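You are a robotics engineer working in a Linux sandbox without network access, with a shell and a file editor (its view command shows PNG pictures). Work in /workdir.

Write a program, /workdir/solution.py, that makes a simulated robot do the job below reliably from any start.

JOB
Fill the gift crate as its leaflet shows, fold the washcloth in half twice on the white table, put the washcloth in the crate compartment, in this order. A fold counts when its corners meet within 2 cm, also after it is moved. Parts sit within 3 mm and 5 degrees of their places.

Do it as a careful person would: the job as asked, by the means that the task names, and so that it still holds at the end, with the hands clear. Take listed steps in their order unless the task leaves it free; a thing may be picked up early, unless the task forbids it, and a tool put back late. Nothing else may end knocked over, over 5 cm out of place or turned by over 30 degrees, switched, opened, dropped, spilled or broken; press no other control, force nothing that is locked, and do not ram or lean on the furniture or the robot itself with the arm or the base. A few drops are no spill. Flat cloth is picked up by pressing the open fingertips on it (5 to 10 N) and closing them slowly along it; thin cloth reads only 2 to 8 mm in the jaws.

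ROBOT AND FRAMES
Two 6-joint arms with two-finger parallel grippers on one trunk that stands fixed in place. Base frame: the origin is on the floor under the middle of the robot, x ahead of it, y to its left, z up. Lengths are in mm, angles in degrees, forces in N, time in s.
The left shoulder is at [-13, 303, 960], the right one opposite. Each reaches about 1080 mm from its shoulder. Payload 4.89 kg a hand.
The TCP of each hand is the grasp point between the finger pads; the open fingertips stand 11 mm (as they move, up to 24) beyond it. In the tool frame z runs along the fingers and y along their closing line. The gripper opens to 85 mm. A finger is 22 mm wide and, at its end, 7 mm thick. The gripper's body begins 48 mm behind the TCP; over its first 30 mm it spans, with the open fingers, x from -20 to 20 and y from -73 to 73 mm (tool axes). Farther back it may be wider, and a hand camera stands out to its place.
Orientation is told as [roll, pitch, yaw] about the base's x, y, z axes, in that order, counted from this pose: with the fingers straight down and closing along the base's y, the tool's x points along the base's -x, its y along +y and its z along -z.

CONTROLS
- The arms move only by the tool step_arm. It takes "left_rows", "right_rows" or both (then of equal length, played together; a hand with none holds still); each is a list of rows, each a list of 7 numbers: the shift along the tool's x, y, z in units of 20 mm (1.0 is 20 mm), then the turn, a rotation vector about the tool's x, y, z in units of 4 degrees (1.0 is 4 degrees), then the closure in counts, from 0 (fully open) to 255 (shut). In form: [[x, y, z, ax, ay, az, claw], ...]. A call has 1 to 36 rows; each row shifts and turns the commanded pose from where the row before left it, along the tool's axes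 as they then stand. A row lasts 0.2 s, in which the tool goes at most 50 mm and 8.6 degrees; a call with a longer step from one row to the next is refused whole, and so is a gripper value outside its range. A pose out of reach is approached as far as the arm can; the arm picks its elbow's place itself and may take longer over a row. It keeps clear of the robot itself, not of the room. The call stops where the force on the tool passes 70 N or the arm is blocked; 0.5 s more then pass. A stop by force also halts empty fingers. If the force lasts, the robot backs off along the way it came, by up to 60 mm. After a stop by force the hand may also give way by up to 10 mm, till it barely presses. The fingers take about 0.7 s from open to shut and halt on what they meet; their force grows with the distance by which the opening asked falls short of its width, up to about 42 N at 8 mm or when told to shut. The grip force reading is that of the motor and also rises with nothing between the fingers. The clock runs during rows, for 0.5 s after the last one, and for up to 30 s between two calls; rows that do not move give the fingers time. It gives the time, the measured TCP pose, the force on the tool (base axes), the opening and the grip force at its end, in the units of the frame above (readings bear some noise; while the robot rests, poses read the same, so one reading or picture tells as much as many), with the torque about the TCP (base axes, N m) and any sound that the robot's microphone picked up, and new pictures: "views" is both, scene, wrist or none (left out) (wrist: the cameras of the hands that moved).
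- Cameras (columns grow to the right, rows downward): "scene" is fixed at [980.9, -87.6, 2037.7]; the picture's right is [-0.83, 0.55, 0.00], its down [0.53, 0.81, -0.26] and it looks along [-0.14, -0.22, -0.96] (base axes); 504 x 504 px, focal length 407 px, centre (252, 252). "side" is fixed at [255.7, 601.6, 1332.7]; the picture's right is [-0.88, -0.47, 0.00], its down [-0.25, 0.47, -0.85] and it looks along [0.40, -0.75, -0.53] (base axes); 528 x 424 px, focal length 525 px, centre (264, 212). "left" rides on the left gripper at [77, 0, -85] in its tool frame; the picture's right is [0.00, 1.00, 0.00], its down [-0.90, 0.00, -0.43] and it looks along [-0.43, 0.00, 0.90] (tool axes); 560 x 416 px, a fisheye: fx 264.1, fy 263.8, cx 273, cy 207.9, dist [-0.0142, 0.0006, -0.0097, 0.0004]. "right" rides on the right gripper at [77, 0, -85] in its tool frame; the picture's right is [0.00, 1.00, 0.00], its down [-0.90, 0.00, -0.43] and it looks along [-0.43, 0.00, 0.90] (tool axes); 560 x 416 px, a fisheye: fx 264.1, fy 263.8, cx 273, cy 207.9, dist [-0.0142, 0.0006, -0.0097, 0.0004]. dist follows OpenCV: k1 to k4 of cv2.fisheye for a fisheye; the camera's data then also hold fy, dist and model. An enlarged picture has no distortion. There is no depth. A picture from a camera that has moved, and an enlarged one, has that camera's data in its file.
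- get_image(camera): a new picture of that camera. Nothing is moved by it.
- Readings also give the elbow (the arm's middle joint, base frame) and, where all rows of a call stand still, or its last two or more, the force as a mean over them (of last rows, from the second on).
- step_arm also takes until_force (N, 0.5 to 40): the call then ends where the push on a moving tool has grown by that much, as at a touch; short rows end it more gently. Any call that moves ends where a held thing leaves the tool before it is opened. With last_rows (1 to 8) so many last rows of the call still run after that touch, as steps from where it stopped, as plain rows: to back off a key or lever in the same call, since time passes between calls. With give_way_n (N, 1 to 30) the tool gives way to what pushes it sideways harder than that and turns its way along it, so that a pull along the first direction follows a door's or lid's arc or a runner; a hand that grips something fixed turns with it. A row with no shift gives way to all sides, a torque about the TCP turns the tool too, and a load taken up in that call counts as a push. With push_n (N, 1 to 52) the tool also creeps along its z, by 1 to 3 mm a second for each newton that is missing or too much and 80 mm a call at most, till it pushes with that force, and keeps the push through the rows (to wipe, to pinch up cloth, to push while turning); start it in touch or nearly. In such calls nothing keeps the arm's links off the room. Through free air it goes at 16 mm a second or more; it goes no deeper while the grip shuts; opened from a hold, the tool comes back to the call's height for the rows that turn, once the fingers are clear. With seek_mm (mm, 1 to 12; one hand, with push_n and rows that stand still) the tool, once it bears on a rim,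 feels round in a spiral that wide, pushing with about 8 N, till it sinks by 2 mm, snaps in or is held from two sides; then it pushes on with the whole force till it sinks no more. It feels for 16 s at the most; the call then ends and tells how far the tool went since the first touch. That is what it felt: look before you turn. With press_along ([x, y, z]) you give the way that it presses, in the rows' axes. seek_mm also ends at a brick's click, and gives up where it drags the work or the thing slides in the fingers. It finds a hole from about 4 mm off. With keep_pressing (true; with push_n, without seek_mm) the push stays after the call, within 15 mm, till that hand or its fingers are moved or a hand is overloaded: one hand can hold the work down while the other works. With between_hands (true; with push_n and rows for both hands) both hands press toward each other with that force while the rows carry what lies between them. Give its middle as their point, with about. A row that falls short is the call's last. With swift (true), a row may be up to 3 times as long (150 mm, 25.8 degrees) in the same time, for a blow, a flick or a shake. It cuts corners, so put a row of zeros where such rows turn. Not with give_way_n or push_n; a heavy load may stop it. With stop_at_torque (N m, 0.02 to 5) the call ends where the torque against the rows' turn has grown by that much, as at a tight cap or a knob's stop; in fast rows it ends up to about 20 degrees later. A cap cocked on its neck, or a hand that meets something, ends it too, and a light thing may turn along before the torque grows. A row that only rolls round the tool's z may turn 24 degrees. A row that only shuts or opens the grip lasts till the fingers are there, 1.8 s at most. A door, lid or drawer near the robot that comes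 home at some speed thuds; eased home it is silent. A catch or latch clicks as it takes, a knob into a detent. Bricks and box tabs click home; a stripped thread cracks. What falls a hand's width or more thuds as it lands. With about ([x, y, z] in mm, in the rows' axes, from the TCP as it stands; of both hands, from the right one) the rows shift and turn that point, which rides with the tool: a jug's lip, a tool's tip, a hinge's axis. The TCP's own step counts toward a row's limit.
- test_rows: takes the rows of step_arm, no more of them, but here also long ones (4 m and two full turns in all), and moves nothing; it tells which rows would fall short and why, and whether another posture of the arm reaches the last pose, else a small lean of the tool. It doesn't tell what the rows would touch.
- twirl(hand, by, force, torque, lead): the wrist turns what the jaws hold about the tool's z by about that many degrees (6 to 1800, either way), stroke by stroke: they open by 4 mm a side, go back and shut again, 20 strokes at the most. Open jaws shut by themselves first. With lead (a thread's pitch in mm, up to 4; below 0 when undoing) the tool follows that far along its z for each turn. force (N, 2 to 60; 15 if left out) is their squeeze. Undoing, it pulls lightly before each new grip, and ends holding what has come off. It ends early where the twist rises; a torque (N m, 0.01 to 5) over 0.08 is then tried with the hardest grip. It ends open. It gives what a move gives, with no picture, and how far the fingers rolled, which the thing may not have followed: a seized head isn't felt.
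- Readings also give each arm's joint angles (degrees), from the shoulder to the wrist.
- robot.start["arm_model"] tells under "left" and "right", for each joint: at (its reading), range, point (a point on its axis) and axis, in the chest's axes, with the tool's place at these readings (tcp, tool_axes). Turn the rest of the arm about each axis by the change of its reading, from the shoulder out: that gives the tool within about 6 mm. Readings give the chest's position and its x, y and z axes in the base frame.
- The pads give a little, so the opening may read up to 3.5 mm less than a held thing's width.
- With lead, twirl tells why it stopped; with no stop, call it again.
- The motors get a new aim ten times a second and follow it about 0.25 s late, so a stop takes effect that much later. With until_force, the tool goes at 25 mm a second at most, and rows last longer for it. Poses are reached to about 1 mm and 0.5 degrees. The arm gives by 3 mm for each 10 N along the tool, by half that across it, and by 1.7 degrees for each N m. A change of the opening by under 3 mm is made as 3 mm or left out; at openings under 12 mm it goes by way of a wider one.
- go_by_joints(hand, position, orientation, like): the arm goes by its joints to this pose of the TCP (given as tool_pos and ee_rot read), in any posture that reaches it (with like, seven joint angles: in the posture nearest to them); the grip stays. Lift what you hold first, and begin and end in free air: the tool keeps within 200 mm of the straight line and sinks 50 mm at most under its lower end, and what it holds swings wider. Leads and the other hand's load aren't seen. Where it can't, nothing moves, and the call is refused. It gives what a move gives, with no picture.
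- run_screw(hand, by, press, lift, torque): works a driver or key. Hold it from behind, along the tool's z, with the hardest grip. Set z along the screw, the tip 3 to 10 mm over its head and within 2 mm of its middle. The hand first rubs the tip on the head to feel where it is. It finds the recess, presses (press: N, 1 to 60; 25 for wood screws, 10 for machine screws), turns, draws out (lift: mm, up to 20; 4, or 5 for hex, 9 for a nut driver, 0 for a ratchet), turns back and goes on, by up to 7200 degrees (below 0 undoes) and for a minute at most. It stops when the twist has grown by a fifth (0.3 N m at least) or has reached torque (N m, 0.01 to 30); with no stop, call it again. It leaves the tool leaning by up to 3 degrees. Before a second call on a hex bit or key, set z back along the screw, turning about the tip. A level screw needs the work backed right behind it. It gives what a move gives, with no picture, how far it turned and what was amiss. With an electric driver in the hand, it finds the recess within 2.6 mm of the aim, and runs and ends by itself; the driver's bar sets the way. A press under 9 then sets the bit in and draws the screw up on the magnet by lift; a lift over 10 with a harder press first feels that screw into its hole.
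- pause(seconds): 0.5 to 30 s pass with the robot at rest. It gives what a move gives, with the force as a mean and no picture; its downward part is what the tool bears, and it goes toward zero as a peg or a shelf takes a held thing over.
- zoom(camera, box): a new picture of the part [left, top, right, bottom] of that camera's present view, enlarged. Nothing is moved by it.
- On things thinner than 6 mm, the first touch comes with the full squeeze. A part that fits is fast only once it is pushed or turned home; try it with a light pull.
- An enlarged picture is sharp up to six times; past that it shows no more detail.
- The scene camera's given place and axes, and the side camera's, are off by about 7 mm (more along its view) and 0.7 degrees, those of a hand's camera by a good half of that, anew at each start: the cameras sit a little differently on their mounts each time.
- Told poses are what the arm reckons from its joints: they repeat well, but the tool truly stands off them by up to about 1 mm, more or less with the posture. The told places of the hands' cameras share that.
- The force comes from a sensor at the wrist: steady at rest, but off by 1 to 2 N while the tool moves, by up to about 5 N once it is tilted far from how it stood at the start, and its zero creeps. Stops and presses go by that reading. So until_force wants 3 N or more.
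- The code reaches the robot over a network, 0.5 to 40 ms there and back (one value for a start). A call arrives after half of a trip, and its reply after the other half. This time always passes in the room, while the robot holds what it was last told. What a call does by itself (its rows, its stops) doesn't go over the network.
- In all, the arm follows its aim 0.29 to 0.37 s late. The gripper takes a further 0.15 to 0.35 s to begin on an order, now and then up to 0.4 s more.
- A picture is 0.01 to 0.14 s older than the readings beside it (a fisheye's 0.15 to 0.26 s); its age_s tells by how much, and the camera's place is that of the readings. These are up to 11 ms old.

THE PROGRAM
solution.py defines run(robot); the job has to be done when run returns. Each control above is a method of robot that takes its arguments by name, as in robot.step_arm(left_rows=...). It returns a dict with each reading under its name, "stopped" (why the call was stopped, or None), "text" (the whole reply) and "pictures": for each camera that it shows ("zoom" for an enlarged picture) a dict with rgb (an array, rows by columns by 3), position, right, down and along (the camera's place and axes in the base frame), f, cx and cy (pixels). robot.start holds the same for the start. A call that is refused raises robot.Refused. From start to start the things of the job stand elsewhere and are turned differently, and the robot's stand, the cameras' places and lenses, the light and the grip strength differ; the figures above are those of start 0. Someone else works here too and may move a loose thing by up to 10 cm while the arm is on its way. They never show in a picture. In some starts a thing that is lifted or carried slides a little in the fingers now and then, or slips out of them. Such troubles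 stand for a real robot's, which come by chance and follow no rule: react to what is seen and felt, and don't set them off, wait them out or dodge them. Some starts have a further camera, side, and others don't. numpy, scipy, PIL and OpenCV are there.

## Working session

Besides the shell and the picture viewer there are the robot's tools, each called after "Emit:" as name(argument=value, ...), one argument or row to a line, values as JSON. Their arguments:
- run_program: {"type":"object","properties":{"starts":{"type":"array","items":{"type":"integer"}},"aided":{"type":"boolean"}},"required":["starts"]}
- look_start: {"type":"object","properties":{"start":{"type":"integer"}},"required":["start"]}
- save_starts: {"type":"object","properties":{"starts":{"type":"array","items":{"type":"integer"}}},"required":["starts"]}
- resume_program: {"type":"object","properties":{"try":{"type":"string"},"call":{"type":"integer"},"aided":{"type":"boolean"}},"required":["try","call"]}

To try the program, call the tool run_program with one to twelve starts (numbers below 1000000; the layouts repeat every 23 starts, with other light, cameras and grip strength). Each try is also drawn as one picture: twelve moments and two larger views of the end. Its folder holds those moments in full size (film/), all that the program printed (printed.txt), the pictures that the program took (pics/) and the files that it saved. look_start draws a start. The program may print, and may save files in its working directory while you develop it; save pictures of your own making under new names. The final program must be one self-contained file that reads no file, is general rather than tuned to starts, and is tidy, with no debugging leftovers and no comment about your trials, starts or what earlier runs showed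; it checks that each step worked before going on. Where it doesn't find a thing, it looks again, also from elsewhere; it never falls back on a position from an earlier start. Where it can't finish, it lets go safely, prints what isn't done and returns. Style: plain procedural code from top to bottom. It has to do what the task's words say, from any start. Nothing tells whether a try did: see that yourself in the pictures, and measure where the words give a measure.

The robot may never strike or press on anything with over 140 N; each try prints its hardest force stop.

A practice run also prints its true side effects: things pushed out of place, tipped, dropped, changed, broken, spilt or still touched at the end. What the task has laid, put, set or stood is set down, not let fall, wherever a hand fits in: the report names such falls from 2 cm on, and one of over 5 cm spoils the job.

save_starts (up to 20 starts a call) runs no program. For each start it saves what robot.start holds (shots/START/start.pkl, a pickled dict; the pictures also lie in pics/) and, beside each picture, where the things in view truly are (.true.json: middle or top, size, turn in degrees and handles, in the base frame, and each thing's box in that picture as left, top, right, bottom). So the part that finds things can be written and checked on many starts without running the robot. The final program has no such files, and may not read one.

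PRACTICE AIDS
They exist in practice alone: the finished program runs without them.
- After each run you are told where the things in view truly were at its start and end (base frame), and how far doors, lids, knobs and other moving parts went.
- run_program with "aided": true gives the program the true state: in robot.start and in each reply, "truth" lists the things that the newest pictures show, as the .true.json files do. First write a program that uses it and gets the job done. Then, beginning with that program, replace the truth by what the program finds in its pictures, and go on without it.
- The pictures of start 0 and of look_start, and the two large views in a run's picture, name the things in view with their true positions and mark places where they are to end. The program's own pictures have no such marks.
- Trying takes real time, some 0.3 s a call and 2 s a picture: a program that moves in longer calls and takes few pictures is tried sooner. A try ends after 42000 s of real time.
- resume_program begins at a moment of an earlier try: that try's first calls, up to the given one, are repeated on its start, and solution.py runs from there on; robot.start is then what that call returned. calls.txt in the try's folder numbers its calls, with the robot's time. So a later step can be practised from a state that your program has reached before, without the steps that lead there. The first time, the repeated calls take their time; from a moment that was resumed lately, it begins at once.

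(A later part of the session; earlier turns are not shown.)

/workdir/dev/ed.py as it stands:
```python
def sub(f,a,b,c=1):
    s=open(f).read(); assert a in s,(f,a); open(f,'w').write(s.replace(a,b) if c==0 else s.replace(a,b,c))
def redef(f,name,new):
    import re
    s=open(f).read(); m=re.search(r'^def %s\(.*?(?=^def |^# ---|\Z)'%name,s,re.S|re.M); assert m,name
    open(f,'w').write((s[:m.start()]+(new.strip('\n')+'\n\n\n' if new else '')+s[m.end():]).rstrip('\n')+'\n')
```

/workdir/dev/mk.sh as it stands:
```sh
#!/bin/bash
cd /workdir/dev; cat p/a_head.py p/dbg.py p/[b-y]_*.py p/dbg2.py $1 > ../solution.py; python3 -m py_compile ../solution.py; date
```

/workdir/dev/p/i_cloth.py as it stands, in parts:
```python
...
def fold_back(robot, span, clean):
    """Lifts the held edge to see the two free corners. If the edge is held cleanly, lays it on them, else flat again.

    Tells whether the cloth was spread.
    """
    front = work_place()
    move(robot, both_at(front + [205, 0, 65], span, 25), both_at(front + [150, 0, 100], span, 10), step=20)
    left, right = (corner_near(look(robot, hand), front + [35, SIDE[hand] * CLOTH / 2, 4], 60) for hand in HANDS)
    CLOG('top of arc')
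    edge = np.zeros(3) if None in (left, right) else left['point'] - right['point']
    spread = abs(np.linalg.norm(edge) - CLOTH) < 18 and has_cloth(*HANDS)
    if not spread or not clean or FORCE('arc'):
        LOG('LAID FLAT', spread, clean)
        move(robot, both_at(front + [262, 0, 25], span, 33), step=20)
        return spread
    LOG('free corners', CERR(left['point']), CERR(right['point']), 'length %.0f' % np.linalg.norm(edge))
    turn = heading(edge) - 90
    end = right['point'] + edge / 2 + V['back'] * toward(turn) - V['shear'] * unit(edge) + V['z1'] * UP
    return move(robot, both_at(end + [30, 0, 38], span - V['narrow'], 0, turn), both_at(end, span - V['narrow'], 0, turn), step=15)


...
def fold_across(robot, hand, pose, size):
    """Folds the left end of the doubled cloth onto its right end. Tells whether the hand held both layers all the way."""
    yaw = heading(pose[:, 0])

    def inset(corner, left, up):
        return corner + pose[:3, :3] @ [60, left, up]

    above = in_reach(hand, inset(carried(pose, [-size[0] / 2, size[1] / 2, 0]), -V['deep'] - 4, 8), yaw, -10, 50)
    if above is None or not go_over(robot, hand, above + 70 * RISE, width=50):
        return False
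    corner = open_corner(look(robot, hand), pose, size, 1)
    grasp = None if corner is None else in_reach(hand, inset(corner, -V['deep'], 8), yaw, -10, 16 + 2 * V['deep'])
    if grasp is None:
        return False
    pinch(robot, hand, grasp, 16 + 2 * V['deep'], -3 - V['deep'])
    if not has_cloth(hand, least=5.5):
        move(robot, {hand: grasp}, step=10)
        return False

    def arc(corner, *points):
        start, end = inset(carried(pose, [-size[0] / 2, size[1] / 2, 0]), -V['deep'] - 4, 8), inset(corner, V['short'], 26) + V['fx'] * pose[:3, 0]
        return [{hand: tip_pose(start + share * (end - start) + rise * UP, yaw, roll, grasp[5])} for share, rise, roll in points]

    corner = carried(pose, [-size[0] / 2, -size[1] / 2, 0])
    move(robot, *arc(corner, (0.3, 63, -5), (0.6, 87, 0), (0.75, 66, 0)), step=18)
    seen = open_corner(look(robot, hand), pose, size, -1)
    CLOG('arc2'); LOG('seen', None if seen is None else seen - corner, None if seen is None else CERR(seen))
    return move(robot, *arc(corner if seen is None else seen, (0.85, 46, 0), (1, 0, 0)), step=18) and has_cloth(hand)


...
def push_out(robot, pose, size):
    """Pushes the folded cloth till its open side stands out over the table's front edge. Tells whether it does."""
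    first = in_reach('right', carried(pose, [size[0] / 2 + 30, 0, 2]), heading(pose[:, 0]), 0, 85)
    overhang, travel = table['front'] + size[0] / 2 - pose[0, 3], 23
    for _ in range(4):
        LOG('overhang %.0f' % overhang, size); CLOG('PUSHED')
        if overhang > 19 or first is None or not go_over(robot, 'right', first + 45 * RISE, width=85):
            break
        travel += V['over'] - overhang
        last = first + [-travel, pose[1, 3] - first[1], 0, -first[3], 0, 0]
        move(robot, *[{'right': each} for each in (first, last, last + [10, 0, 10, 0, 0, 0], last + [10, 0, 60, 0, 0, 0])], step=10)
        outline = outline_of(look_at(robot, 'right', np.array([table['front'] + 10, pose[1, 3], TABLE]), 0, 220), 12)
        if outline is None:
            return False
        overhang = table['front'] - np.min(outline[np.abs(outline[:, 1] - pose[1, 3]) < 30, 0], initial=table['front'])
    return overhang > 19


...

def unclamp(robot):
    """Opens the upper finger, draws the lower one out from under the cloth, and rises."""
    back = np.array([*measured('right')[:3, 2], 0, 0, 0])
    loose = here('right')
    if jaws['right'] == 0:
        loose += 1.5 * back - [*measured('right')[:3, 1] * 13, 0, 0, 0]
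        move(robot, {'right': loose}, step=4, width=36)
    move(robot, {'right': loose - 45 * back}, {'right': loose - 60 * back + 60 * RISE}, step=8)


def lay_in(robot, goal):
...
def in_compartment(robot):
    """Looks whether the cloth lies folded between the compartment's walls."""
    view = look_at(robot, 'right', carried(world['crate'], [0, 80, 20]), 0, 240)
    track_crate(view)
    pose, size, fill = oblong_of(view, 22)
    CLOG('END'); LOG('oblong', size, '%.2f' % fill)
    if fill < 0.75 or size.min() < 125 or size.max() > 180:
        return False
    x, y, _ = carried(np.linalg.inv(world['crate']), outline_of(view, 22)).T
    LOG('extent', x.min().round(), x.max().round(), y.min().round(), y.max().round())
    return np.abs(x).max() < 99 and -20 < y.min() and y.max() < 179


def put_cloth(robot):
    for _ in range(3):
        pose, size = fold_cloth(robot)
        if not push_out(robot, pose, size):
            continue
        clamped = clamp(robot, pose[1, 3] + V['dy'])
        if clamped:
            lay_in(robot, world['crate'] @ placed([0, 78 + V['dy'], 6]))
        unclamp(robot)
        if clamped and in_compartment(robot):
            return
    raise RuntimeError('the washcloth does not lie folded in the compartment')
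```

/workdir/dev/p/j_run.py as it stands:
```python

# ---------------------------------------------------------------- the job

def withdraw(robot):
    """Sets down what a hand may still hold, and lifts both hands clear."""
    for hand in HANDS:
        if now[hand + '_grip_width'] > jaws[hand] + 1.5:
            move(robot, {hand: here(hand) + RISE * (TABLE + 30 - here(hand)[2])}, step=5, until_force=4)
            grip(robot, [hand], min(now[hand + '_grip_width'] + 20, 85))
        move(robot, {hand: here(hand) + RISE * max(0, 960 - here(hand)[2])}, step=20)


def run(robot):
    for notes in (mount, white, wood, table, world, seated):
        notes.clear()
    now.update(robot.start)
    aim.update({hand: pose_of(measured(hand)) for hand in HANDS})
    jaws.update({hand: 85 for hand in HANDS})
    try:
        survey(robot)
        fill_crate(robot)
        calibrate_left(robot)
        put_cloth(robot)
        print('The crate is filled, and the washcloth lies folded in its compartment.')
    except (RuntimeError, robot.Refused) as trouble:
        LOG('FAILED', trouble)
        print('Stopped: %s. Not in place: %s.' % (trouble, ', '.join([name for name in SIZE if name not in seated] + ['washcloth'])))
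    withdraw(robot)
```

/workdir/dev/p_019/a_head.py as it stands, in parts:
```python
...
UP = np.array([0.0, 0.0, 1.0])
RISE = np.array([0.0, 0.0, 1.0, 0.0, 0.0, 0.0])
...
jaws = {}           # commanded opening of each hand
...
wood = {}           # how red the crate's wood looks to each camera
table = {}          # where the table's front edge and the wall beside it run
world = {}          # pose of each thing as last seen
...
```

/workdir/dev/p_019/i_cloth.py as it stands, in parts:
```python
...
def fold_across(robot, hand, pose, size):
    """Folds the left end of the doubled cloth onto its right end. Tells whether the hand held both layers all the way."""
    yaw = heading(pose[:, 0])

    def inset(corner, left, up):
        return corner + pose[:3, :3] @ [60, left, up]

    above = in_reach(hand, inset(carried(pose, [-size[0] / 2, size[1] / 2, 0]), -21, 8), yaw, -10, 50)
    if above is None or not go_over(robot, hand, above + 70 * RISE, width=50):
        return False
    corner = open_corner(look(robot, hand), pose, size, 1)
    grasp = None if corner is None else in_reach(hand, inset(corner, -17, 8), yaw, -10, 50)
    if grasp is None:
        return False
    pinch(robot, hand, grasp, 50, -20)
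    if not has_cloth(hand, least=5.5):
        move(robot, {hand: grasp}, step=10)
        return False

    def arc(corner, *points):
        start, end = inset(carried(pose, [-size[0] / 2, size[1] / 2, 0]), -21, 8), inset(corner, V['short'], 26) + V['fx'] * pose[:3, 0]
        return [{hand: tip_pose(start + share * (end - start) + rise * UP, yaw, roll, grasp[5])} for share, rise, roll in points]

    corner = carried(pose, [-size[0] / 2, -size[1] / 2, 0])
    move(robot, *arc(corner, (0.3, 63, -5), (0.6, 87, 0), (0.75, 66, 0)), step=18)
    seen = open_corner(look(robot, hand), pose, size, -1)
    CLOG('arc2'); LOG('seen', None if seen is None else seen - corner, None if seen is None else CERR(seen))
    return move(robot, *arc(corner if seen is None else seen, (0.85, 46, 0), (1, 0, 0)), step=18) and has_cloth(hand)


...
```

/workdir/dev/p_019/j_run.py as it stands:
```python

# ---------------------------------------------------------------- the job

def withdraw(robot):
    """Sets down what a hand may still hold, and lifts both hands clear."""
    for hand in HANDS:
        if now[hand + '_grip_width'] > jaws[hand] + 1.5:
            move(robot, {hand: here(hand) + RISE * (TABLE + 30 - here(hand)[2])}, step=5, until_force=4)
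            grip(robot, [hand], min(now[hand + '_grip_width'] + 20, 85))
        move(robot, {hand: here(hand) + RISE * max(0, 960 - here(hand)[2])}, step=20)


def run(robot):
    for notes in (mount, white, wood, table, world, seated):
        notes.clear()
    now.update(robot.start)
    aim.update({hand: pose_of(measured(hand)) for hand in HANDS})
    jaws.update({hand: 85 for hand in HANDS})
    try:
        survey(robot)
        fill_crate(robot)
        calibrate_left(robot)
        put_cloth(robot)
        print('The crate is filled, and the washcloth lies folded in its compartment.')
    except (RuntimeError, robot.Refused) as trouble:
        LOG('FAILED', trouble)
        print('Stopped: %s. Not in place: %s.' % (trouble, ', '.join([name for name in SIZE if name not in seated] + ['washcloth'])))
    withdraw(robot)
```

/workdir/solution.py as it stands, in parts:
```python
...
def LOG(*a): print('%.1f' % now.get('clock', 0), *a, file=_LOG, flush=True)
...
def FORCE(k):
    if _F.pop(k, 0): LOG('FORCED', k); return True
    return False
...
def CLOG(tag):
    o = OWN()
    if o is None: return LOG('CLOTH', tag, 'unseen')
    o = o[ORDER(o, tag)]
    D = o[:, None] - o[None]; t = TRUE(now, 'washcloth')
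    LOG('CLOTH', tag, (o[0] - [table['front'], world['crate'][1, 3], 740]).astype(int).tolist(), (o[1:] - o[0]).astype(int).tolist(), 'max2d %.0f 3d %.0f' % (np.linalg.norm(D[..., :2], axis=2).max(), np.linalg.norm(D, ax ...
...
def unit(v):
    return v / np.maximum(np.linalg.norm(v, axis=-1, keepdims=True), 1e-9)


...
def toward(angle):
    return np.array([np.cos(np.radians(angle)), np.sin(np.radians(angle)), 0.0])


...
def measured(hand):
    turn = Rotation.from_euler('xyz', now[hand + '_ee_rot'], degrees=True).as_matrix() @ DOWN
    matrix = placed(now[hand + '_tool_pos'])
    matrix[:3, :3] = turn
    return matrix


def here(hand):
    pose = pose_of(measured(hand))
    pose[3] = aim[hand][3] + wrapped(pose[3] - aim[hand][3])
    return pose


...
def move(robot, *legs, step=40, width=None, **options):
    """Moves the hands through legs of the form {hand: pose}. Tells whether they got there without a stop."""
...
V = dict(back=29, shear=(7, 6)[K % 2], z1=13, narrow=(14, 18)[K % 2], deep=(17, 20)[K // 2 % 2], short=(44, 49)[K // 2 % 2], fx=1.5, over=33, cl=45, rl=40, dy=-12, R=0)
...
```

```bash
cd /workdir/dev; cat p/e_fit.py p/f_plan.py
```

```text
# ---------------------------------------------------------------- fitting shapes to pictures

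def normals_of(view, edges):
    pixels = project(view, edges[..., :3])
    along = unit(project(view, edges[..., :3] + 0.5 * edges[..., 3:]) - pixels)
    return pixels, along[..., ::-1] * [1, -1]


def nearest_edges(view, edges, reach):
    """Looks across each edge point for the picture's own edge: its normal, where it lies on that, and its weight."""
    pixels, normals = normals_of(view, edges)
    offsets = np.arange(-reach - 1, reach + 1.01, 0.5)
    across = pixels[:, None] + offsets[:, None] * normals[:, None]
    profile = sum(sample(view['tones'], across + side * normals[:, None, ::-1] * [1, -1]) for side in (-1, 0, 1)) / 3
    slope = np.linalg.norm(profile[:, 2:] - profile[:, :-2], axis=2)
    peaks = (slope[:, 1:-1] >= slope[:, :-2]) & (slope[:, 1:-1] >= slope[:, 2:])
    best = np.argmax(peaks * slope[:, 1:-1] * np.exp(-(offsets[2:-2] / reach) ** 2), axis=1) + 1
    rows = np.arange(len(best))
    before, top, after = slope[rows, best - 1], slope[rows, best], slope[rows, best + 1]
    offset = offsets[1:-1][best] + 0.25 * (after - before) / np.maximum(2 * top - before - after, 1e-6)
    weight = np.clip((top - 0.006) / 0.025, 0, 1) * peaks.any(1)
    return normals, np.einsum('ij,ij->i', normals, pixels) + np.clip(offset, -reach, reach), weight


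def moved_edges(pose, edges):
    return np.hstack([carried(pose, edges[:, :3]), edges[:, 3:] @ pose[:3, :3].T])


def adjust(sights, spread, reaches):
    """Finds the unknowns for which sights(unknowns), a list of (view, edges), lie on the pictures' edges.

    Gives the unknowns and the share of the edge points that found their edge.
    """
    unknowns = np.zeros(len(spread))
    for reach in reaches:
        found = [nearest_edges(view, edges, reach) for view, edges in sights(unknowns)]
        weight = np.concatenate([each[2] for each in found])

        def misses(values):
            return np.concatenate([np.einsum('ij,ij->i', normals, project(view, edges[:, :3])) - offsets
                                   for (view, edges), (normals, offsets, _) in zip(sights(values), found)])

        miss = misses(unknowns)
        slopes = np.transpose([(misses(unknowns + 0.01 * axis) - miss) / 0.01 for axis in np.eye(len(spread))])
        step = np.zeros(len(spread))
        for _ in range(6):
            trust = weight / (1 + ((miss + slopes @ step) / (reach / 4)) ** 2) ** 2
            prior = np.diag(1 / np.square(spread))
            step = -np.linalg.solve(slopes.T * trust @ slopes + prior, slopes.T * trust @ miss + prior @ unknowns)
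        unknowns = unknowns + step
    return unknowns, np.mean((np.abs(miss + slopes @ step) < 1) & (weight > 0.3))


def shifted(pose, plane, change):
    """The pose after a shift in the plane's x and y and a turn about its z."""
    return plane @ placed([change[0], change[1], 0], (0, 0, change[2])) @ np.linalg.inv(plane) @ pose


def solids(apart_from):
    """The crate's pieces and the parts as boxes: the pose of the middle, the half size, and the corners' radius."""
    boxes = [(world['crate'] @ placed([(x0 + x1) / 2, (y0 + y1) / 2, top / 2]), np.array([x1 - x0, y1 - y0, top]) / 2, 0)
             for x0, x1, y0, y1, top in (CRATE if 'crate' in world else ())]
    for name, size in SIZE.items():
        if name in world and name != apart_from:
            boxes.append((world[name] @ placed(UP * size[2] / 2), np.array(size) / 2, size[0] / 2 * (name in DRUMS)))
    return boxes


def visible(view, name, pose):
    """Those edge and skin points of a thing at that pose which nothing hides from the view."""
    origin = eye(view)[:3, 3]
    local = carried(np.linalg.inv(pose), origin)
    edges, skin = edges_of(name, local), skin_of(name, local)
    points = carried(pose, np.vstack([edges[:, :3], skin]))
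    seen = in_sight(view, points)
    for middle, half, rounding in solids(name)[len(CRATE) * (name == 'crate'):]:
        start = carried(np.linalg.inv(middle), origin)
        rays = carried(np.linalg.inv(middle), points) - start + 1e-9
        bounds = np.sort([(side * (half - 0.5 - 0.1 * rounding * (1 - UP)) - start) / rays for side in (-1, 1)], axis=0)
        seen &= bounds[0].max(1) > np.minimum(bounds[1].min(1), 1)
    return edges[seen[:len(edges)]], skin[seen[len(edges):]]


def colour_at(view, name, pixels):
    return sample(coloured(view, name), pixels).mean(-1) if pixels.shape[-2] > 3 else np.full(pixels.shape[:-2], 0.4)


def refine(view, name, pose, plane, spread):
    edges, skin = visible(view, name, pose)
    if len(edges) < 20:
        return pose, 0.0
    change, share = adjust(lambda values: [(view, moved_edges(shifted(pose, plane, values), edges))], spread, (3, 2, 2))
    pose = shifted(pose, plane, change)
    return pose, share * min(1.0, 3 * colour_at(view, name, project(view, carried(pose, skin))))


def fit(view, name, pose, span, turns=(0,), plane=None):
    """Seeks a thing within span (one, or one per axis) of a pose, in a plane that is level if none is given.

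    Gives its pose and how well it fits, from 0 to 1.
    """
    span = np.broadcast_to(span, 2)
    plane = placed(pose[:3, 3]) if plane is None else plane
    if 'tensor' not in view:
        across, down = (cv2.Sobel(view['tones'], cv2.CV_32F, *order, scale=0.25) for order in ((1, 0), (0, 1)))
        view['tensor'] = cv2.GaussianBlur(np.dstack([(a * b).sum(2) for a, b in ((across, across), (across, down), (down, down))]), (0, 0), 0.8)
    pitch = max(span.max() / 24, 1.6 * np.linalg.norm(pose[:3, 3] - eye(view)[:3, 3]) / view['f'])
    shifts = np.stack(np.meshgrid(*[pitch * np.arange(-count, count + 1) for count in span // pitch]), -1).reshape(-1, 2)

    def tracks(points):
        slopes = [(project(view, points + 5 * axis) - project(view, points - 5 * axis)) / 10 for axis in plane[:3, :2].T]
        return project(view, points) + shifts[:, :1, None] * slopes[0] + shifts[:, 1:, None] * slopes[1]

    trials = []
    for turn in turns:
        turned = shifted(pose, plane, (0, 0, turn))
        edges, skin = visible(view, name, turned)
        if len(edges) >= 20:
            edges = moved_edges(turned, edges)[::1 + len(edges) // 160]
            x, y = normals_of(view, edges)[1].T
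            slope = (sample(view['tensor'], tracks(edges[:, :3])) * np.column_stack([x * x, 2 * x * y, y * y])).sum(2)
            score = np.tanh(np.sqrt(np.abs(slope)) / 0.05).mean(1) + 0.5 * colour_at(view, name, tracks(carried(turned, skin)))
            trials.append(np.column_stack([score, shifts, np.full(len(score), turn)]))
    trials = np.vstack(trials or [np.zeros((1, 4))])
    spread = (*np.clip(span, 0.01, 3), 2 if len(turns) > 1 else 0.01)
    fits = [refine(view, name, pose, plane, spread)]
    while len(trials) and len(fits) < 4:
        best = trials[trials[:, 0].argmax(), 1:]
        fits.append(refine(view, name, shifted(pose, plane, best), plane, spread))
        trials = trials[np.linalg.norm(trials[:, 1:3] - best[:2], axis=1) > 2.5 * pitch]
    return max(fits, key=lambda each: each[1])


def plan_view(view, name, middle, half, height, pitch):
    """A level grid round a middle, and how much of the thing's colour the picture shows at each of its points."""
    x, y = np.meshgrid(np.arange(-half[0], half[0], pitch), np.arange(-half[1], half[1], pitch))
    grid = np.stack([middle[0] + x, middle[1] + y, TABLE + height + 0 * x], -1)
    return grid, sample(coloured(view, name), project(view, grid)) * in_sight(view, grid).astype(np.float32)


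def note_crate(pose):
    world['crate'] = pose
    world.update({name: pose @ seat for name, seat in seated.items()})


def spot_crate(view):
    """Seeks a patch of the crate's colour and size anywhere on the table. If it is the crate, its pose is kept."""
    grid, share = plan_view(view, 'crate', (850, -250), (360, 600), 25, 5)
    cells = 5 * np.moveaxis(np.mgrid[-48:49, -48:49][::-1], 0, -1)
    patches = []
    for angle in range(-90, 90, 5):
        beyond = np.maximum(np.abs(cells @ toward(angle)[:2]) - 102, np.abs(cells @ toward(angle + 90)[:2]) - 182)
        score = cv2.filter2D(share, -1, np.float32(beyond < 25) * np.where(beyond < 0, 1, -1.0), borderType=cv2.BORDER_CONSTANT)
        patches.append((score.max(), angle, *grid.reshape(-1, 3)[score.argmax(), :2]))
    _, angle, x, y = max(patches)
    trials = [fit(view, 'crate', placed([x, y, TABLE], (0, 0, angle + turn)), 20, np.arange(-4.5, 5, 1.5)) for turn in (0, 180)]
    pose, quality = max(trials, key=lambda trial: trial[1])
    LOG('crate', view['name'], pose[:2, 3], heading(pose[:, 0]), [t[1] for t in trials])
    if quality > 0.55:
        note_crate(pose)
    return quality > 0.55


def patch_of(view, name):
    """A part's pose on the table as guessed from the fullest patch of its colour and size, or None."""
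    radius = 0.6 * SIZE[name][0]
    grid, share = plan_view(view, name, world['crate'][:3, 3] + [-60, 110, 0], (200, 450), min(SIZE[name][2], 40) / 2, 3)
    density = cv2.GaussianBlur(share, (0, 0), radius / 6)
    middle = grid.reshape(-1, 3)[density.argmax(), :2]
    for _ in range(4):
        points = grid[(share > 0.3) & (np.linalg.norm(grid[..., :2] - middle, axis=2) < 1.15 * radius), :2]
        if len(points) < 3 or density.max() < 0.03:
            return None
        middle = points.mean(0)
    return placed([*middle, TABLE], UP * heading(np.linalg.eigh(np.cov(points.T))[1][:, 1]))


def spot(view, name):
    """Seeks a part that stands on the table. If it is seen, its pose is kept."""
    pose = patch_of(view, name)
    if pose is None:
        return False
    pose, quality = fit(view, name, pose, *((26, (0,)) if name in DRUMS else (12, np.arange(-15, 16, 3))))
    LOG('spot', name, view['name'], pose[:3, 3], round(heading(pose[:, 0]), 1), 'q %.2f' % quality)
    if quality > 0.45:
        world[name] = pose
    return quality > 0.45


def spot_table(view):
    """Notes the table's front edge: the step from the darker floor to the white top. Tells whether it is plain."""
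    x, y = np.meshgrid(np.arange(-420.0, -110), np.arange(100.0, 400, 10))
    grid = world['crate'][:3, 3] + np.stack([x, y, 0 * x], -1)
    light, seen = sample(view['tones'], project(view, grid))[..., 0], in_sight(view, grid)
    steps = np.median((light[:, 4:] - light[:, :-4]) * (seen[:, 4:] & seen[:, :-4]), axis=0)
    table['front'] = grid[0, steps.argmax() + 2, 0]
    LOG('front', table['front'] - world['crate'][0, 3], 'step %.2f' % steps.max())
    return steps.max() > 0.05


def find_fingers(view):
    """Notes roughly how a hand's camera sits on its mount, from where the picture shows the dark, open fingers."""
    points = finger_edges(view['width'])[:, :3]
    inward = np.sign(points) * [0, 1, 0] - UP

    def contrast(shift):
        mount[view['name']] = placed(shift)
        inside, outside = (sample(view['tones'], project(view, carried(view['tool'], points + depth * inward)))[:, 0] for depth in (1.2, -1.2))
        return np.mean(np.tanh(np.log(outside / inside) / 0.4))

    mount[view['name']] = placed(max(np.mgrid[-14:15:2, -14:15:2, -12:13:4].reshape(3, -1).T, key=contrast))
    calibrate(view, [])


def calibrate(first, views, doubt=1.0):
    """Finds how a hand's camera sits on its mount, from the open fingers in the first view and the crate in the others."""
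    crate = world['crate']
    shapes = [visible(view, 'crate', crate)[0] for view in views]

    def sights(values):
        edges = [moved_edges(first['tool'], finger_edges(first['width']))]
        edges += [moved_edges(shifted(crate, crate, values[6:]), shape) for shape in shapes]
        undo = np.linalg.inv(placed(values[:3], values[3:6]))
        return [(view, moved_edges(eye(view) @ undo @ np.linalg.inv(eye(view)), each)) for view, each in zip([first, *views], edges)]

    values, share = adjust(sights, (4, 4, 4, 0.4, 0.4, 0.4, 5 * doubt, 5 * doubt, 2 * doubt), (6, 4, 3, 3, 2, 2, 2))
    mount[first['name']] = mount[first['name']] @ placed(values[:3], values[3:6])
    world['crate'] = shifted(crate, crate, values[6:])
    return share


# ---------------------------------------------------------------- finding a part however it lies

def middle_of(name, pose):
    return carried(pose, UP * SIZE[name][2] / 2)


def nudged(name, pose, change):
    """A part's pose after a shift and a turn about its middle, both in its own axes."""
    middle = placed(UP * SIZE[name][2] / 2)
    return pose @ middle @ placed(change[:3], change[3:]) @ np.linalg.inv(middle)


def colour_centre(views, name):
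    """The middle of the space that shows a part's colour in the views, or None."""
    grid = world['crate'][:3, 3] + np.moveaxis(np.mgrid[-270:130:5, -330:560:5, 5:90:5], 0, -1).reshape(80, -1, 3)
    shares = [sample(cv2.GaussianBlur(coloured(view, name), (0, 0), 8), project(view, grid)) * in_sight(view, grid) for view in views]
    share = np.sort(shares, axis=0)[-2:].prod(0) * (0.1 + np.min(shares, axis=0))
    near = (np.linalg.norm(grid - grid.reshape(-1, 3)[share.argmax()], axis=-1) < 50) & (share > 0.3 * share.max())
    return np.average(grid[near], axis=0, weights=share[near]) if share.max() > 0.001 else None


def likeness(view, name, pose):
    """How well a part at that pose explains the view's patch of colour, and how little but cap and label show beside it."""
    def disc(z, radius):
        return ring(0, 0, z, radius, 4)[:, :3]

    body, cap, foot = 1, 2, 3
    pieces = {body: body_points(name)}
    if name in ('jar', 'vial'):
        (_, shoulder, radius), (neck, top, cap_radius) = DRUMS[name]
        height = carried(np.linalg.inv(pose), eye(view)[:3, 3])[2]
        pieces = {body: np.vstack([disc(0, radius), disc(shoulder, radius), disc(neck, 7)]), cap: np.vstack([disc(neck, cap_radius), disc(top, cap_radius)])}
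        if height < neck:
            pieces = {cap: pieces[cap], body: pieces[body], **({foot: disc(0, radius)} if height < 0 else {})}
    drawn = np.zeros(view['patch'].shape, np.uint8)
    for number, piece in pieces.items():
        cv2.fillConvexPoly(drawn, cv2.convexHull(np.int32(project(view, carried(pose, piece)).round())), number)
    colour, plain, drawn = view['patch'][drawn > 0], view['strength'][drawn > 0] < 0.12, drawn[drawn > 0]
    explained = colour[drawn != cap].sum()
    return explained / (view['patch'].sum() + 1) * (explained + 0.8 * plain[drawn != foot].sum() * (cap in pieces)) / (len(drawn) + 1)


def settle(views, name, pose, reaches):
    """Shifts and turns a part freely till its edges lie on those of the views. Gives its pose and how well it fits."""
    shapes = [(view, visible(view, name, pose)[0]) for view in views]
    shapes = [(view, edges[::1 + len(edges) // 100]) for view, edges in shapes if len(edges) > 20]
    if len(shapes) < 2:
        return pose, 0.0
    values, share = adjust(lambda change: [(view, moved_edges(nudged(name, pose, change), edges)) for view, edges in shapes],
                           (5, 5, 5, 10, 10, 10), reaches)
    pose = nudged(name, pose, values)
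    sunk = max(0, -clearance(carried(pose, body_points(name) / 2 + UP * SIZE[name][2] / 4), name) - 4)
    return pose, 0.6 * share + 0.4 * np.mean([likeness(view, name, pose) for view in views]) - sunk / 50


def levelled(name, pose):
    """The same solid with handier axes: foot down if both ends are alike, y level if round, upright if nearly so."""
    if name not in ('jar', 'vial') and pose[2, 2] < 0:
        pose = nudged(name, pose, (0, 0, 0, 180, 0, 0))
    if name in DRUMS:
        pose = nudged(name, pose, (0, 0, 0, 0, 0, heading(pose[2])))
    if pose[2, 2] > 0 and np.hypot(*pose[2, :2]) * max(SIZE[name][0], 40) < 4.5:
        pose = placed(middle_of(name, pose) - UP * SIZE[name][2] / 2, UP * heading(pose[:, 0]))
        pose[2, 3] = pose[2, 3] if pose[2, 3] > TABLE + 3.5 else TABLE
    return pose


def locate(views, name, expected):
    """Seeks a part in any posture, by refining ever fewer and better guesses. Gives its pose and how well it fits."""
    middle = colour_centre(views, name)
    if middle is None:
        return expected, 0.0
    for view in views:
        radius = 0.9 * max(SIZE[name]) * view['f'] / np.linalg.norm(eye(view)[:3, 3] - middle)
        view['patch'] = coloured(view, name) * cv2.circle(np.zeros(view['hue'].shape), np.int32(project(view, middle)), int(radius), 1, -1)
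    upright = placed(middle - UP * SIZE[name][2] / 2)
    guesses = [expected] * 3 + [nudged(name, upright @ placed((0, 0, 0), UP * yaw), (0, 0, 0, *lean))
                                for yaw in range(0, 360, 20) for lean in ((0, 0, 0), (90, 0, 0), (0, 90, 0), (0, 180, 0))]
    for keep in (30, 24, 16, 10, 6):
        starts = [nudged(name, pose, chance.normal(0, spread * np.array([*SIZE[name], 90, 90, 40])))
                  for pose in guesses for spread in (0, 0.1, 0.15, 0.2)]
        starts += [nudged(name, pose, (0, 0, shift, 180, 0, 0)) for pose in guesses[:4] for shift in (0, -12)]
        guesses = []
        for pose, _ in sorted((settle(views, name, pose, (7, 4, 3, 2)) for pose in starts), key=lambda trial: -trial[1]):
            if len(guesses) < keep and all(np.abs(pose - other).max() > 3 for other in guesses):
                guesses.append(pose)
    pose, quality = settle(views, name, guesses[0], (2, 2))
    return levelled(name, pose), quality

# ---------------------------------------------------------------- planning

def clearance(points, apart_from=None):
    """The least distance from the points to the table, the crate, the leaflet behind it and the parts."""
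    offset = points - world['crate'][:3, 3]
    gaps = [offset[:, 2].min(), (125 + 0.5 * offset[:, 2] - offset[:, 0]).min()]
    for middle, half, rounding in solids(apart_from):
        beyond = np.abs(carried(np.linalg.inv(middle), points)) - half + rounding * (1 - UP)
        flat = np.linalg.norm(np.maximum(beyond[:, :2], 0), axis=1) + np.minimum(beyond[:, :2].max(1), 0) - rounding
        gaps.append(np.where((flat > 0) & (beyond[:, 2] > 0), np.hypot(flat, beyond[:, 2]), np.maximum(flat, beyond[:, 2])).min())
    return min(gaps)


def body_points(name):
    """Points round a part's foot, middle and top, in its own axes."""
    x, y, height = SIZE[name]
    rims = [ring(0, 0, z, x / 2, 8) if name in DRUMS else oblong(-x / 2, x / 2, -y / 2, y / 2, z, 5) for z in (0, height / 2, height)]
    return np.vstack(rims)[:, :3]


def upright(name):
    return world[name][2, 2] > 0.9999


def grip_width(name, spin, roll):
    return SIZE[name][2 if roll else 1 if spin % 180 == 0 else 0]


def grasp(name, spin, roll, tilt, shallow):
    """The tool's frame in the part's axes. With a roll of 90 degrees the fingers close on the part's top and foot."""
    lean, height = np.radians(abs(tilt)), SIZE[name][2] / 2 if roll else GRIP_AT[name]
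    beyond = 13 if roll or abs(tilt) > 60 else np.clip((height - 9.5 - 11 * np.sin(lean)) / np.cos(lean), 2, 13)
    matrix = frame(tip_pose(UP * height, spin, roll, tilt, grip_width(name, spin, roll)))
    return matrix @ placed(UP * max(beyond - shallow, -4 if roll else -1))


def room_for(name, tool, width):
    """How well the right hand fits at a place: its clearance, or below zero where it cannot go."""
    if tool[2, 2] > -0.48 or abs(tool[2, 1]) > 0.5:
        return -1.0
    pose = pose_of(tool)
    if not reachable('right', pose) or not reachable('right', pose + 60 * RISE):
        return -1.0
    return min(clearance(carried(tool, hand_points(min(width, 85))), name), 9) - 0.004 * abs(pose[3])


def best_grasp(name, goals, shallow):
    """The best way to take a part and set it at one of the goals: the tool's frame at both ends, and the grip's width."""
    def merit(tool, width, least):
        room = room_for(name, tool, width)
        if room <= least:
            return -np.inf
        lean = np.degrees(np.arcsin(np.hypot(*tool[:2, 2])))
        return room - 0.05 * lean - 0.002 * max(0, lean - 30) ** 2 - 9 * abs(tool[2, 1]) - 0.05 * width

    best, plan = -np.inf, None
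    kinds = [((0, 180), 0), ((90, 270), 0)][:1 + (name == 'soap')]
    if name in DRUMS:
        kinds = [(range(0, 360, 15), roll) for roll in ((0,) if upright(name) else (0, 90))]
    for spins, roll in kinds:
        width = grip_width(name, spins[0], roll)
        for tilt in range(-150, 151, 15):
            takes = [world[name] @ grasp(name, spin, roll, tilt, shallow) for spin in spins]
            take = max(takes, key=lambda tool: merit(tool, width + 16, 2.5))
            if merit(take, width + 16, 2.5) > -np.inf:
                leave = max(goals @ grasp(name, spins[0], roll, tilt, shallow), key=lambda tool: merit(tool, width + 7, 1))
                score = merit(take, width + 16, 2.5) + merit(leave, width + 7, 1)
                if score > best:
                    best, plan = score, (take, leave, width)
    return plan


def seat_of(name):
    if name == 'soap':
        return world['crate'] @ seated['dish'] @ placed(UP * 14)
    return world['crate'] @ placed(SEAT[name], (0, 0, 90))


def free_spot(name):
    """A place in front of the crate with the most room round it."""
    spots = [placed(world['crate'][:3, 3] + [-170, y, 0]) for y in range(-60, 260, 20)]
    return max(spots, key=lambda spot: clearance(carried(spot, ring(0, 0, 19, 45, 10)[:, :3]), name) + clearance(carried(spot, [60 * UP]), name))


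def turned(pose, step):
    return np.array([pose @ placed((0, 0, 0), UP * yaw) for yaw in range(0, 360, step)])


def plan_for(name):
    """A grasp that takes the part to its seat; else one that stands it in the open; else one that lays it there.

    Gives the tool's frame at both ends, the grip's width, and whether it ends in the seat.
    """
    plan = upright(name) and best_grasp(name, turned(seat_of(name), 15 if name in DRUMS else 180), 0)
    if plan:
        return *plan, True
    spot = free_spot(name)
    choices = [turned(spot, 15)]
    if name in DRUMS and not upright(name):
        lying = turned(placed(UP * SIZE[name][0] / 2, (0, -90, 0)), 180)
        choices.append(np.vstack([spot @ placed((0, 0, 0), UP * yaw) @ lying for yaw in (0, -25, 25, -50, 50)]))
    for goals in choices:
        for shallow in (0, 5, 10, 17):
            plan = best_grasp(name, goals, shallow)
            if plan:
                return *plan, False
    return None


def clear_of(tool, distance):
    """The pose that far up from the tool's frame, along the faces of its fingers."""
    return pose_of(placed(distance * unit(UP - tool[2, 1] * tool[:3, 1])) @ tool)


def way_between(name, held, width, start, end):
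    """Legs that take a held part from over the start to over the end: low, but clear even if it slides in the fingers."""
    points = np.vstack([carried(held, body_points(name)), hand_points(width)])
    way = np.array([in_bounds('right', start + share * (end - start)) for share in np.linspace(0, 1, 21)])
    for pose in way:
        pose[2] -= carried(frame(pose), points)[:, 2].min() - TABLE - 24
        while min(clearance(carried(frame(pose - sag * RISE), points), name) for sag in (0, 8, 16)) < 11 and pose[2] < TABLE + 220:
            pose[2] += 3
    way[-1, 2] = max(way[-1, 2], end[2] + 35)
    way[:, 2] = maximum_filter1d(way[:, 2], 5)
    return [{'right': pose} for pose in way]
```

```bash
cd /workdir/dev; cat p/g_parts.py; cat x6.py
```

```text
# ---------------------------------------------------------------- looking round

def go_over(robot, hand, pose, level=880, **options):
    """Takes an empty hand to a pose by way of a level that clears everything on the table, and slowly below that."""
    way = [here(hand), np.array(pose, float)]
    above = [{hand: end + RISE * max(0, level - end[2])} for end in way]
    if not move(robot, *above[int(way[0][2] > level - 3):], step=45, **options):
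        return False
    return way[1][2] > level - 1 or move(robot, {hand: way[1]}, step=16)


def viewpoint(hand, target, yaw, distance, least_tilt=0):
    """A pose within reach from which the hand's camera has the target in the free part of its picture."""
    for tilt in range(least_tilt, 50, 5):
        pose = np.array([0, 0, 0, yaw, 0, tilt], float)
        pose[:3] = target - carried(frame(pose), np.array([77, 0, -85]) + distance * np.array([-0.26, 0, 0.966]))
        if arm_layout(hand, pose)[0] < STRETCH - 10:
            break
    return pose


def look_at(robot, hand, target, yaw, distance, least_tilt=0):
    go_over(robot, hand, viewpoint(hand, target, yaw, distance, least_tilt), level=865, width=85)
    return look(robot, hand)


def find_crate(robot):
    """Finds the crate roughly from afar, then with the right hand's camera from over it. Gives that view."""
    for outlook in (None, (880, -350), (880, -200), (800, -450)):
        if spot_crate(look(robot, 'scene') if outlook is None else look_at(robot, 'right', np.array([*outlook, TABLE]), 0, 430, 5)):
            view = look_at(robot, 'right', world['crate'][:3, 3] + [-50, 0, 0], 0, 380, 5)
            if 'right' not in mount:
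                find_fingers(view)
            if spot_crate(view):
                return view
    raise RuntimeError('the crate is not to be seen')


def track_crate(view):
    """Updates the crate's pose from a close picture. Tells whether it was seen."""
    for span, turn in ((12, 4), (60, 16)):
        pose, quality = fit(view, 'crate', world['crate'], span, np.arange(-turn, turn + 1, 2))
        LOG('track crate', pose[:2, 3], round(heading(pose[:, 0]), 2), 'q %.2f' % quality, TRC(pose))
        if quality > 0.64:
            note_crate(pose)
            return True
    return False


def find_part(robot, name, expected):
    """Looks at a part from three sides and notes how it lies. If it is not near the expected pose, looks all round."""
    world.pop(name, None)
    for outlook in (None, (-120, -60, 0), (-120, 230, 0), (-60, -200, -50), (0, 0, 0), (-40, -60, 60), (-100, 120, -60)):
        if outlook is not None:
            view = look_at(robot, 'right', world['crate'][:3, 3] + [*outlook[:2], 0], outlook[2], 300, 10)
            expected = patch_of(view, name)
        if expected is None:
            continue
        middle = middle_of(name, expected)
        views = [look_at(robot, 'right', middle, yaw + chance.uniform(-8, 8), 230, tilt) for yaw, tilt in ((-42, 20), (0, 0), (42, 20))]
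        if np.all(np.abs(carried(np.linalg.inv(world['crate']), middle)[:2]) < (110, 190)) and not track_crate(views[1]):
            find_crate(robot)
        pose, quality = locate(views, name, expected)
        LOG('located', name, middle_of(name, pose), 'lean %.0f' % np.degrees(np.arccos(pose[2, 2])), 'q %.2f' % quality, TR(name, pose))
        if quality > 0.6:
            world[name] = pose
            return
    raise RuntimeError('the %s is not to be seen' % name)


def survey(robot):
    """Finds the crate and the table's edge, calibrates the hands' cameras, and notes where the parts stand."""
    go_over(robot, 'left', np.array([480, 220, 1080, 0, 0, 0]))
    for _ in range(3):
        views = [find_crate(robot)]
        views += [look_at(robot, 'right', world['crate'][:3, 3] + [-35, -60, 20], yaw, 260) for yaw in (80, -80)]
        quality = calibrate(views[0], views)
        LOG('calibrated', quality, mount['right'][:3, 3], world['crate'][:2, 3], heading(world['crate'][:, 0]))
        if quality > 0.65 and any(spot_table(look_at(robot, 'right', world['crate'][:3, 3] + [-150, y, 0], 0, 330)) for y in (250, 330)):
            break
    else:
        raise RuntimeError('the crate and the table cannot be measured')
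    for name in SIZE:
        if not any(spot(view, name) for view in views):
            find_part(robot, name, None)


# ---------------------------------------------------------------- filling the crate

def drag_clear(robot, name):
    """Draws a part that the fingers do not fit round into the open, with the shut fingertips on its top. Gives its new pose."""
    start, middle = world[name], middle_of(name, world[name])
    top = middle + UP * (min(SIZE[name] / (2 * np.abs(start[2, :3]) + 1e-6)) - 6 * (name == 'dish'))
    outline = middle + (carried(start, body_points(name)) - middle) * 0.9 + 5 * UP

    def room(way):
        front, right = (outline + way).min(0)[:2] - [table['front'] + 15, world['crate'][1, 3] - WALL + 15]
        return min(front, right, clearance(np.vstack([outline + gone * unit(way) for gone in np.arange(10, np.linalg.norm(way) + 1, 5)]), name))

    def serves(way):
        world[name] = placed(way) @ start
        return plan_for(name) is not None

    ways = [length * toward(angle) for length in (25, 50, 80, 120) for angle in range(0, 360, 30)]
    ways.sort(key=lambda way: 0.05 * (way[0] / 2 + np.linalg.norm(way)) - min(room(way), 5))
    way = next((way for way in ways if room(way) > 0 and serves(way)), ways[0])
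    poses = [tip_pose(top + 3 * UP, yaw, 0, tilt) for tilt in (0, 15, 30) for yaw in range(-90, 91, 15)]
    pose = max(poses, key=lambda pose: room_for(name, frame(pose), 0) - 0.05 * pose[5])
    LOG('DRAG', name, way, pose)
    if go_over(robot, 'right', pose + 60 * RISE, width=0):
        move(robot, {'right': pose - 10 * RISE}, step=4, until_force=3)
        move(robot, {'right': here('right') + [*way, 0, 0, 0]}, step=5, push_n=6, press_along=downward('right'))
    move(robot, {'right': here('right') + 60 * RISE}, step=20)
    return placed(way) @ start


def holds(width):
    return -5 < now['right_grip_width'] - width < 3


def take(robot, name, tool, width):
    """Looks at the part from just over it and grips it. Gives its pose in the tool's axes, or None if it is not held."""
    expected = world[name]
    hover = 40 + carried(expected, body_points(name))[:, 2].max() - carried(expected, UP * GRIP_AT[name])[2]
    if not go_over(robot, 'right', clear_of(tool, hover), width=min(width + 16, 85)):
        return None
    view = look(robot, 'right')
    for other in SIZE:
        if other != name and other not in seated:
            spot(view, other)
    turns = (0,) if name in DRUMS and upright(name) else np.arange(-9, 10, 3)
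    pose, quality = fit(view, name, expected, 14 if upright(name) else 4, turns, placed(middle_of(name, expected)))
    LOG('close', name, pose[:3, 3], round(heading(pose[:, 0]), 1), 'q %.2f' % quality, TR(name, pose))
    tool = pose @ np.linalg.inv(expected) @ tool
    if quality < 0.45 or room_for(name, tool, width + 16) < 1:
        return None
    move(robot, {'right': clear_of(tool, hover)})
    if move(robot, {'right': pose_of(tool)}, step=5, until_force=6):
        move(robot, {'right': pose_of(tool)})
    if np.linalg.norm(here('right')[:3] - tool[:3, 3]) > 4:
        return None
    grip(robot, ['right'], width - 9)
    return np.linalg.inv(tool) @ pose if holds(width) else None


def lower(robot, pose):
    """Lowers the right hand till what it holds bears on something. Gives how far over the pose that is."""
    if move(robot, {'right': pose + 18 * RISE}, step=5, until_force=5):
        move(robot, {'right': pose + 15 * RISE})
        move(robot, {'right': pose - 4 * RISE}, step=1.5, until_force=3)
    LOG('lowered, above %.1f' % (here('right')[2] - pose[2]))
    return here('right')[2] - pose[2]


def feel_in(robot, pose, idle):
    """Slides a part that bears on the rim in a widening spiral under a light push, till it sinks."""
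    rim = here('right')[2]
    for turns in np.arange(0, 4, 0.5):
        level = here('right')[2]
        spiral = [pose[:3] + (0.8 + each) * toward(360 * each) for each in turns + np.arange(0.1, 0.55, 0.1)]
        move(robot, *[{'right': np.array([x, y, level, *pose[3:]])} for x, y, _ in spiral], step=0.7,
             push_n=max(1, 5 + idle), press_along=downward('right'))
        if here('right')[2] < rim - 4 or now['stopped']:
            break
    LOG('FELT', turns, 'above %.1f' % (here('right')[2] - pose[2]))


def carry(robot, name, held, goal, width, to_seat):
    """Carries the held part till the tool is at the goal, and lets it bear there. After a stop, lowers it where it is."""
    goal = np.linalg.inv(world['crate']) @ goal
    arrived = move(robot, *way_between(name, held, width, here('right'), pose_of(world['crate'] @ goal)), step=22)
    if not holds(width):
        return
    if not arrived:
        move(robot, {'right': here('right') - 90 * RISE}, step=3, until_force=4)
        return
    over_seat = to_seat and track_crate(look(robot, 'right'))
    pose = pose_of(world['crate'] @ goal)
    move(robot, {'right': pose + RISE * (here('right')[2] - pose[2])}, step=10)
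    idle = now['right_force'][2]
    if lower(robot, pose) > 2.5 and over_seat and holds(width):
        feel_in(robot, pose, idle)


def shift_part(robot, name, tool, goal, width, to_seat):
    """Moves a part once: to its seat, or to where it can be taken better. Gives the pose at which it should be now."""
    expected, held = world[name], take(robot, name, tool, width)
    if held is not None:
        carry(robot, name, held, goal, width, to_seat)
        expected = measured('right') @ held
    grip(robot, ['right'], min(max(width + 7, jaws['right']), 85))
    move(robot, {'right': clear_of(measured('right'), 45)}, step=15)
    return expected


def in_seat(name):
    """Tells whether the part, as last seen, sits down in its seat, and notes it if so."""
    off = np.linalg.inv(seat_of(name)) @ world[name]
    turn = 0 if name in DRUMS else wrapped(heading(off[:, 0]), 180)
    seated.pop(name, None)
    if upright(name) and np.hypot(*off[:2, 3]) < 4 and off[2, 3] < 4 and abs(turn) < 4:
        seated[name] = np.linalg.inv(world['crate']) @ seat_of(name) @ placed([*np.clip(off[:2, 3], -1, 1), 0], UP * turn)
        world[name] = world['crate'] @ seated[name]
        LOG('SEATED', name, off[:3, 3], round(turn, 1))
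    return name in seated


def put_part(robot, name):
    """Shifts a part till it is seen in its seat; drags it if two grasps in a row fail. Gives how many shifts it took."""
    in_vain = 0
    for shifts in range(14):
        if in_seat(name):
            return shifts
        before = middle_of(name, world[name])
        plan = plan_for(name) if in_vain % 3 < 2 else None
        LOG('PLAN', name, plan and (pose_of(plan[0]), pose_of(plan[1]), *plan[2:]))
        find_part(robot, name, shift_part(robot, name, *plan) if plan else drag_clear(robot, name))
        in_vain = in_vain + 1 if np.linalg.norm(middle_of(name, world[name]) - before) < 4 else 0
    raise RuntimeError('the %s does not go into its place' % name)


def fill_crate(robot):
    """Puts the parts in. Where one gave trouble, those put in before it are looked at again; the dish is under the soap."""
    for count, name in enumerate(SIZE):
        if put_part(robot, name) > 1:
            for other in list(SIZE)[1:count]:
                find_part(robot, other, world[other])
                put_part(robot, other)
K = START() % 23
V = dict(back=28.5, shear=(2, 4)[K // 2 % 2], z1=13, narrow=(10, 16)[K % 2], short=44, fx=1.5, over=33, cl=(45, 35)[K // 4 % 2], rl=(40, 35)[K // 4 % 2], dy=-12)
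rng = np.random.default_rng(START())
DROPS = {name: rng.uniform(0.5, 0.99) for name in rng.choice(list(SIZE), K % 2, replace=False, p=[.15, .1, .3, .15, .3])}
if K in (2, 8): _F['slip'] = 1
_wb, _holds, _mv, _run = way_between, holds, move, run
def way_between(name, *a):
    legs = _wb(name, *a)
    if name in DROPS:
        n = int(DROPS.pop(name) * len(legs)); LOG('FORCED DROP', name, n, legs[n]['right'])
        move(ROBOT[0], *legs[:n], step=22)
        w = now['right_grip_width']; j = jaws['right']
        move(ROBOT[0], legs[n], step=22, width=w + 7); grip(ROBOT[0], ['right'], w + 7)
        now['right_grip_width'] = j; LOG('fell', TRUE(now, _TN[name]))
        return [{'right': here('right')}]
    return legs
def holds(width): return _holds(width) and jaws['right'] < width - 5
def move(robot, *legs, **o):
    if o.get('until_force') == 5 and len(legs[0]) == 2 and FORCE('slip'): grip(robot, ['left'], 30)
    return _mv(robot, *legs, **o)
ROBOT = []
def run(robot):
    ROBOT.append(robot); LOG('V', V, DROPS)
    _run(robot)
```

```bash
cd /workdir/runs; ls 019_start96 019_start96/film | head -40; cat 019_start96/printed.txt; ls -la 019_start96/*.json 019_start96/*.txt 2>/dev/null; tail -3 019_start96/calls.txt; cat ../dev/ed.py
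```

```text
019_start96:
calls.txt
film
film.png
log.txt
pics
printed.txt
solution.py
v

019_start96/film:
00_0s.png
01_16s.png
02_42s.png
03_59s.png
04_97s.png
05_116s.png
06_156s.png
07_196s.png
08_255s.png
09_307s.png
10_389s.png
11_451s.png
The crate is filled, and the washcloth lies folded in its compartment.
-rw-r--r-- 1 agent agent  4764 Jan  1  1970 019_start96/calls.txt
-rw-r--r-- 1 agent agent 27285 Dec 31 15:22 019_start96/log.txt
-rw-r--r-- 1 agent agent    71 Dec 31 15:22 019_start96/printed.txt
237 448.5 s get_image
238 449.7 s step_arm
239 450.9 s step_arm
def sub(f,a,b,c=1):
    s=open(f).read(); assert a in s,(f,a); open(f,'w').write(s.replace(a,b) if c==0 else s.replace(a,b,c))
def redef(f,name,new):
    import re
    s=open(f).read(); m=re.search(r'^def %s\(.*?(?=^def |^# ---|\Z)'%name,s,re.S|re.M); assert m,name
    open(f,'w').write((s[:m.start()]+(new.strip('\n')+'\n\n\n' if new else '')+s[m.end():]).rstrip('\n')+'\n')
```

```bash
cd /workdir/dev; cp -r p p_020; cd p; cat > /tmp/e.py <<'E'
import sys; sys.path.insert(0,'..')
from ed import *
f='i_cloth.py'
sub(f,"V['back'] * toward(turn) - V['shear'] * unit(edge) + V['z1'] * UP","29 * toward(turn) - 6 * unit(edge) + 13 * UP")
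sub(f,"span - V['narrow']","span - 18",0)
sub(f,"-V['deep'] - 4","-21",0)
sub(f,"inset(corner, -V['deep'], 8), yaw, -10, 16 + 2 * V['deep'])","inset(corner, -17, 8), yaw, -10, 50)")
sub(f,"16 + 2 * V['deep'], -3 - V['deep'])","50, -20)")
sub(f,"inset(corner, V['short'], 26) + V['fx'] * pose[:3, 0]","inset(corner, 44, 26) + 1.5 * pose[:3, 0]")
sub(f,"V['over']","33")
sub(f,"V['cl']","40",0)
sub(f,"V['rl']","40",0)
sub(f,"pose[1, 3] + V['dy']","pose[1, 3] - 12")
sub(f,"78 + V['dy']","66")
redef(f,'unclamp','''
def unclamp(robot):
    """Opens the fingers, draws the lower one away from under the cloth, and rises."""
    CLOG('laid')
    back = np.array([*measured('right')[:3, 2], 0, 0, 0])
    loose = here('right') + 1.5 * back
    move(robot, {'right': loose}, step=4, width=max(jaws['right'], 36))
    loose[0] -= 14
    move(robot, {'right': loose}, {'right': loose - 30 * back}, {'right': loose - 30 * back + 60 * RISE}, step=6)
''')
sub(f,"if fill < 0.75 or size.min() < 125 or size.max() > 180:","if fill < 0.85 or size.min() < 125 or size.max() > 156:")
sub(f,'"""Looks whether the cloth lies folded between the compartment\'s walls."""','"""Looks whether the cloth lies between the compartment\'s walls, with no layer standing out from the others."""')
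sub('a_head.py',"# where the table's front edge and the wall beside it run","# where the table's front edge runs")
sub('j_run.py',"except (RuntimeError, robot.Refused) as trouble:","except Exception as trouble:")
E
python3 /tmp/e.py; grep -n "V\[" *.py; cd ..; cat > fin.py <<'E'
import re,glob,ast,builtins
src=''.join(open(f).read() for f in ['p/a_head.py']+sorted(glob.glob('p/[b-y]_*.py')))
src=src.replace(" or FORCE('arc')","").replace(" or FORCE('end')","")
src='\n'.join(l for l in src.split('\n') if not re.match(r'\s*C?LOG\(',l))
src=re.sub(r'\n+(# -{20})',r'\n\n\n\1',src)
tree=ast.parse(src)
defined={n.name for n in ast.walk(tree) if isinstance(n,ast.FunctionDef)}|{n.id for n in ast.walk(tree) if isinstance(n,ast.Name) and isinstance(n.ctx,ast.Store)}|{n.arg for n in ast.walk(tree) if isinstance(n,ast.arg)}|{a.asname or a.name for n in ast.walk(tree) if isinstance(n,(ast.Import,ast.ImportFrom)) for a in n.names}|{n.name for n in ast.walk(tree) if isinstance(n,ast.ExceptHandler)}
used={n.id for n in ast.walk(tree) if isinstance(n,ast.Name) and isinstance(n.ctx,ast.Load)}
print('undefined',used-defined-set(dir(builtins)),'unused',defined-used-{None})
open('../solution.py','w').write(src); print(len(src.split('\n')),'lines, longest',max(map(len,src.split('\n'))))
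E
python3 fin.py; grep -n "LOG\|FORCE\|truth\|open(" ../solution.py
```

```text
undefined set() unused {'_', 'run'}
1514 lines, longest 157
```

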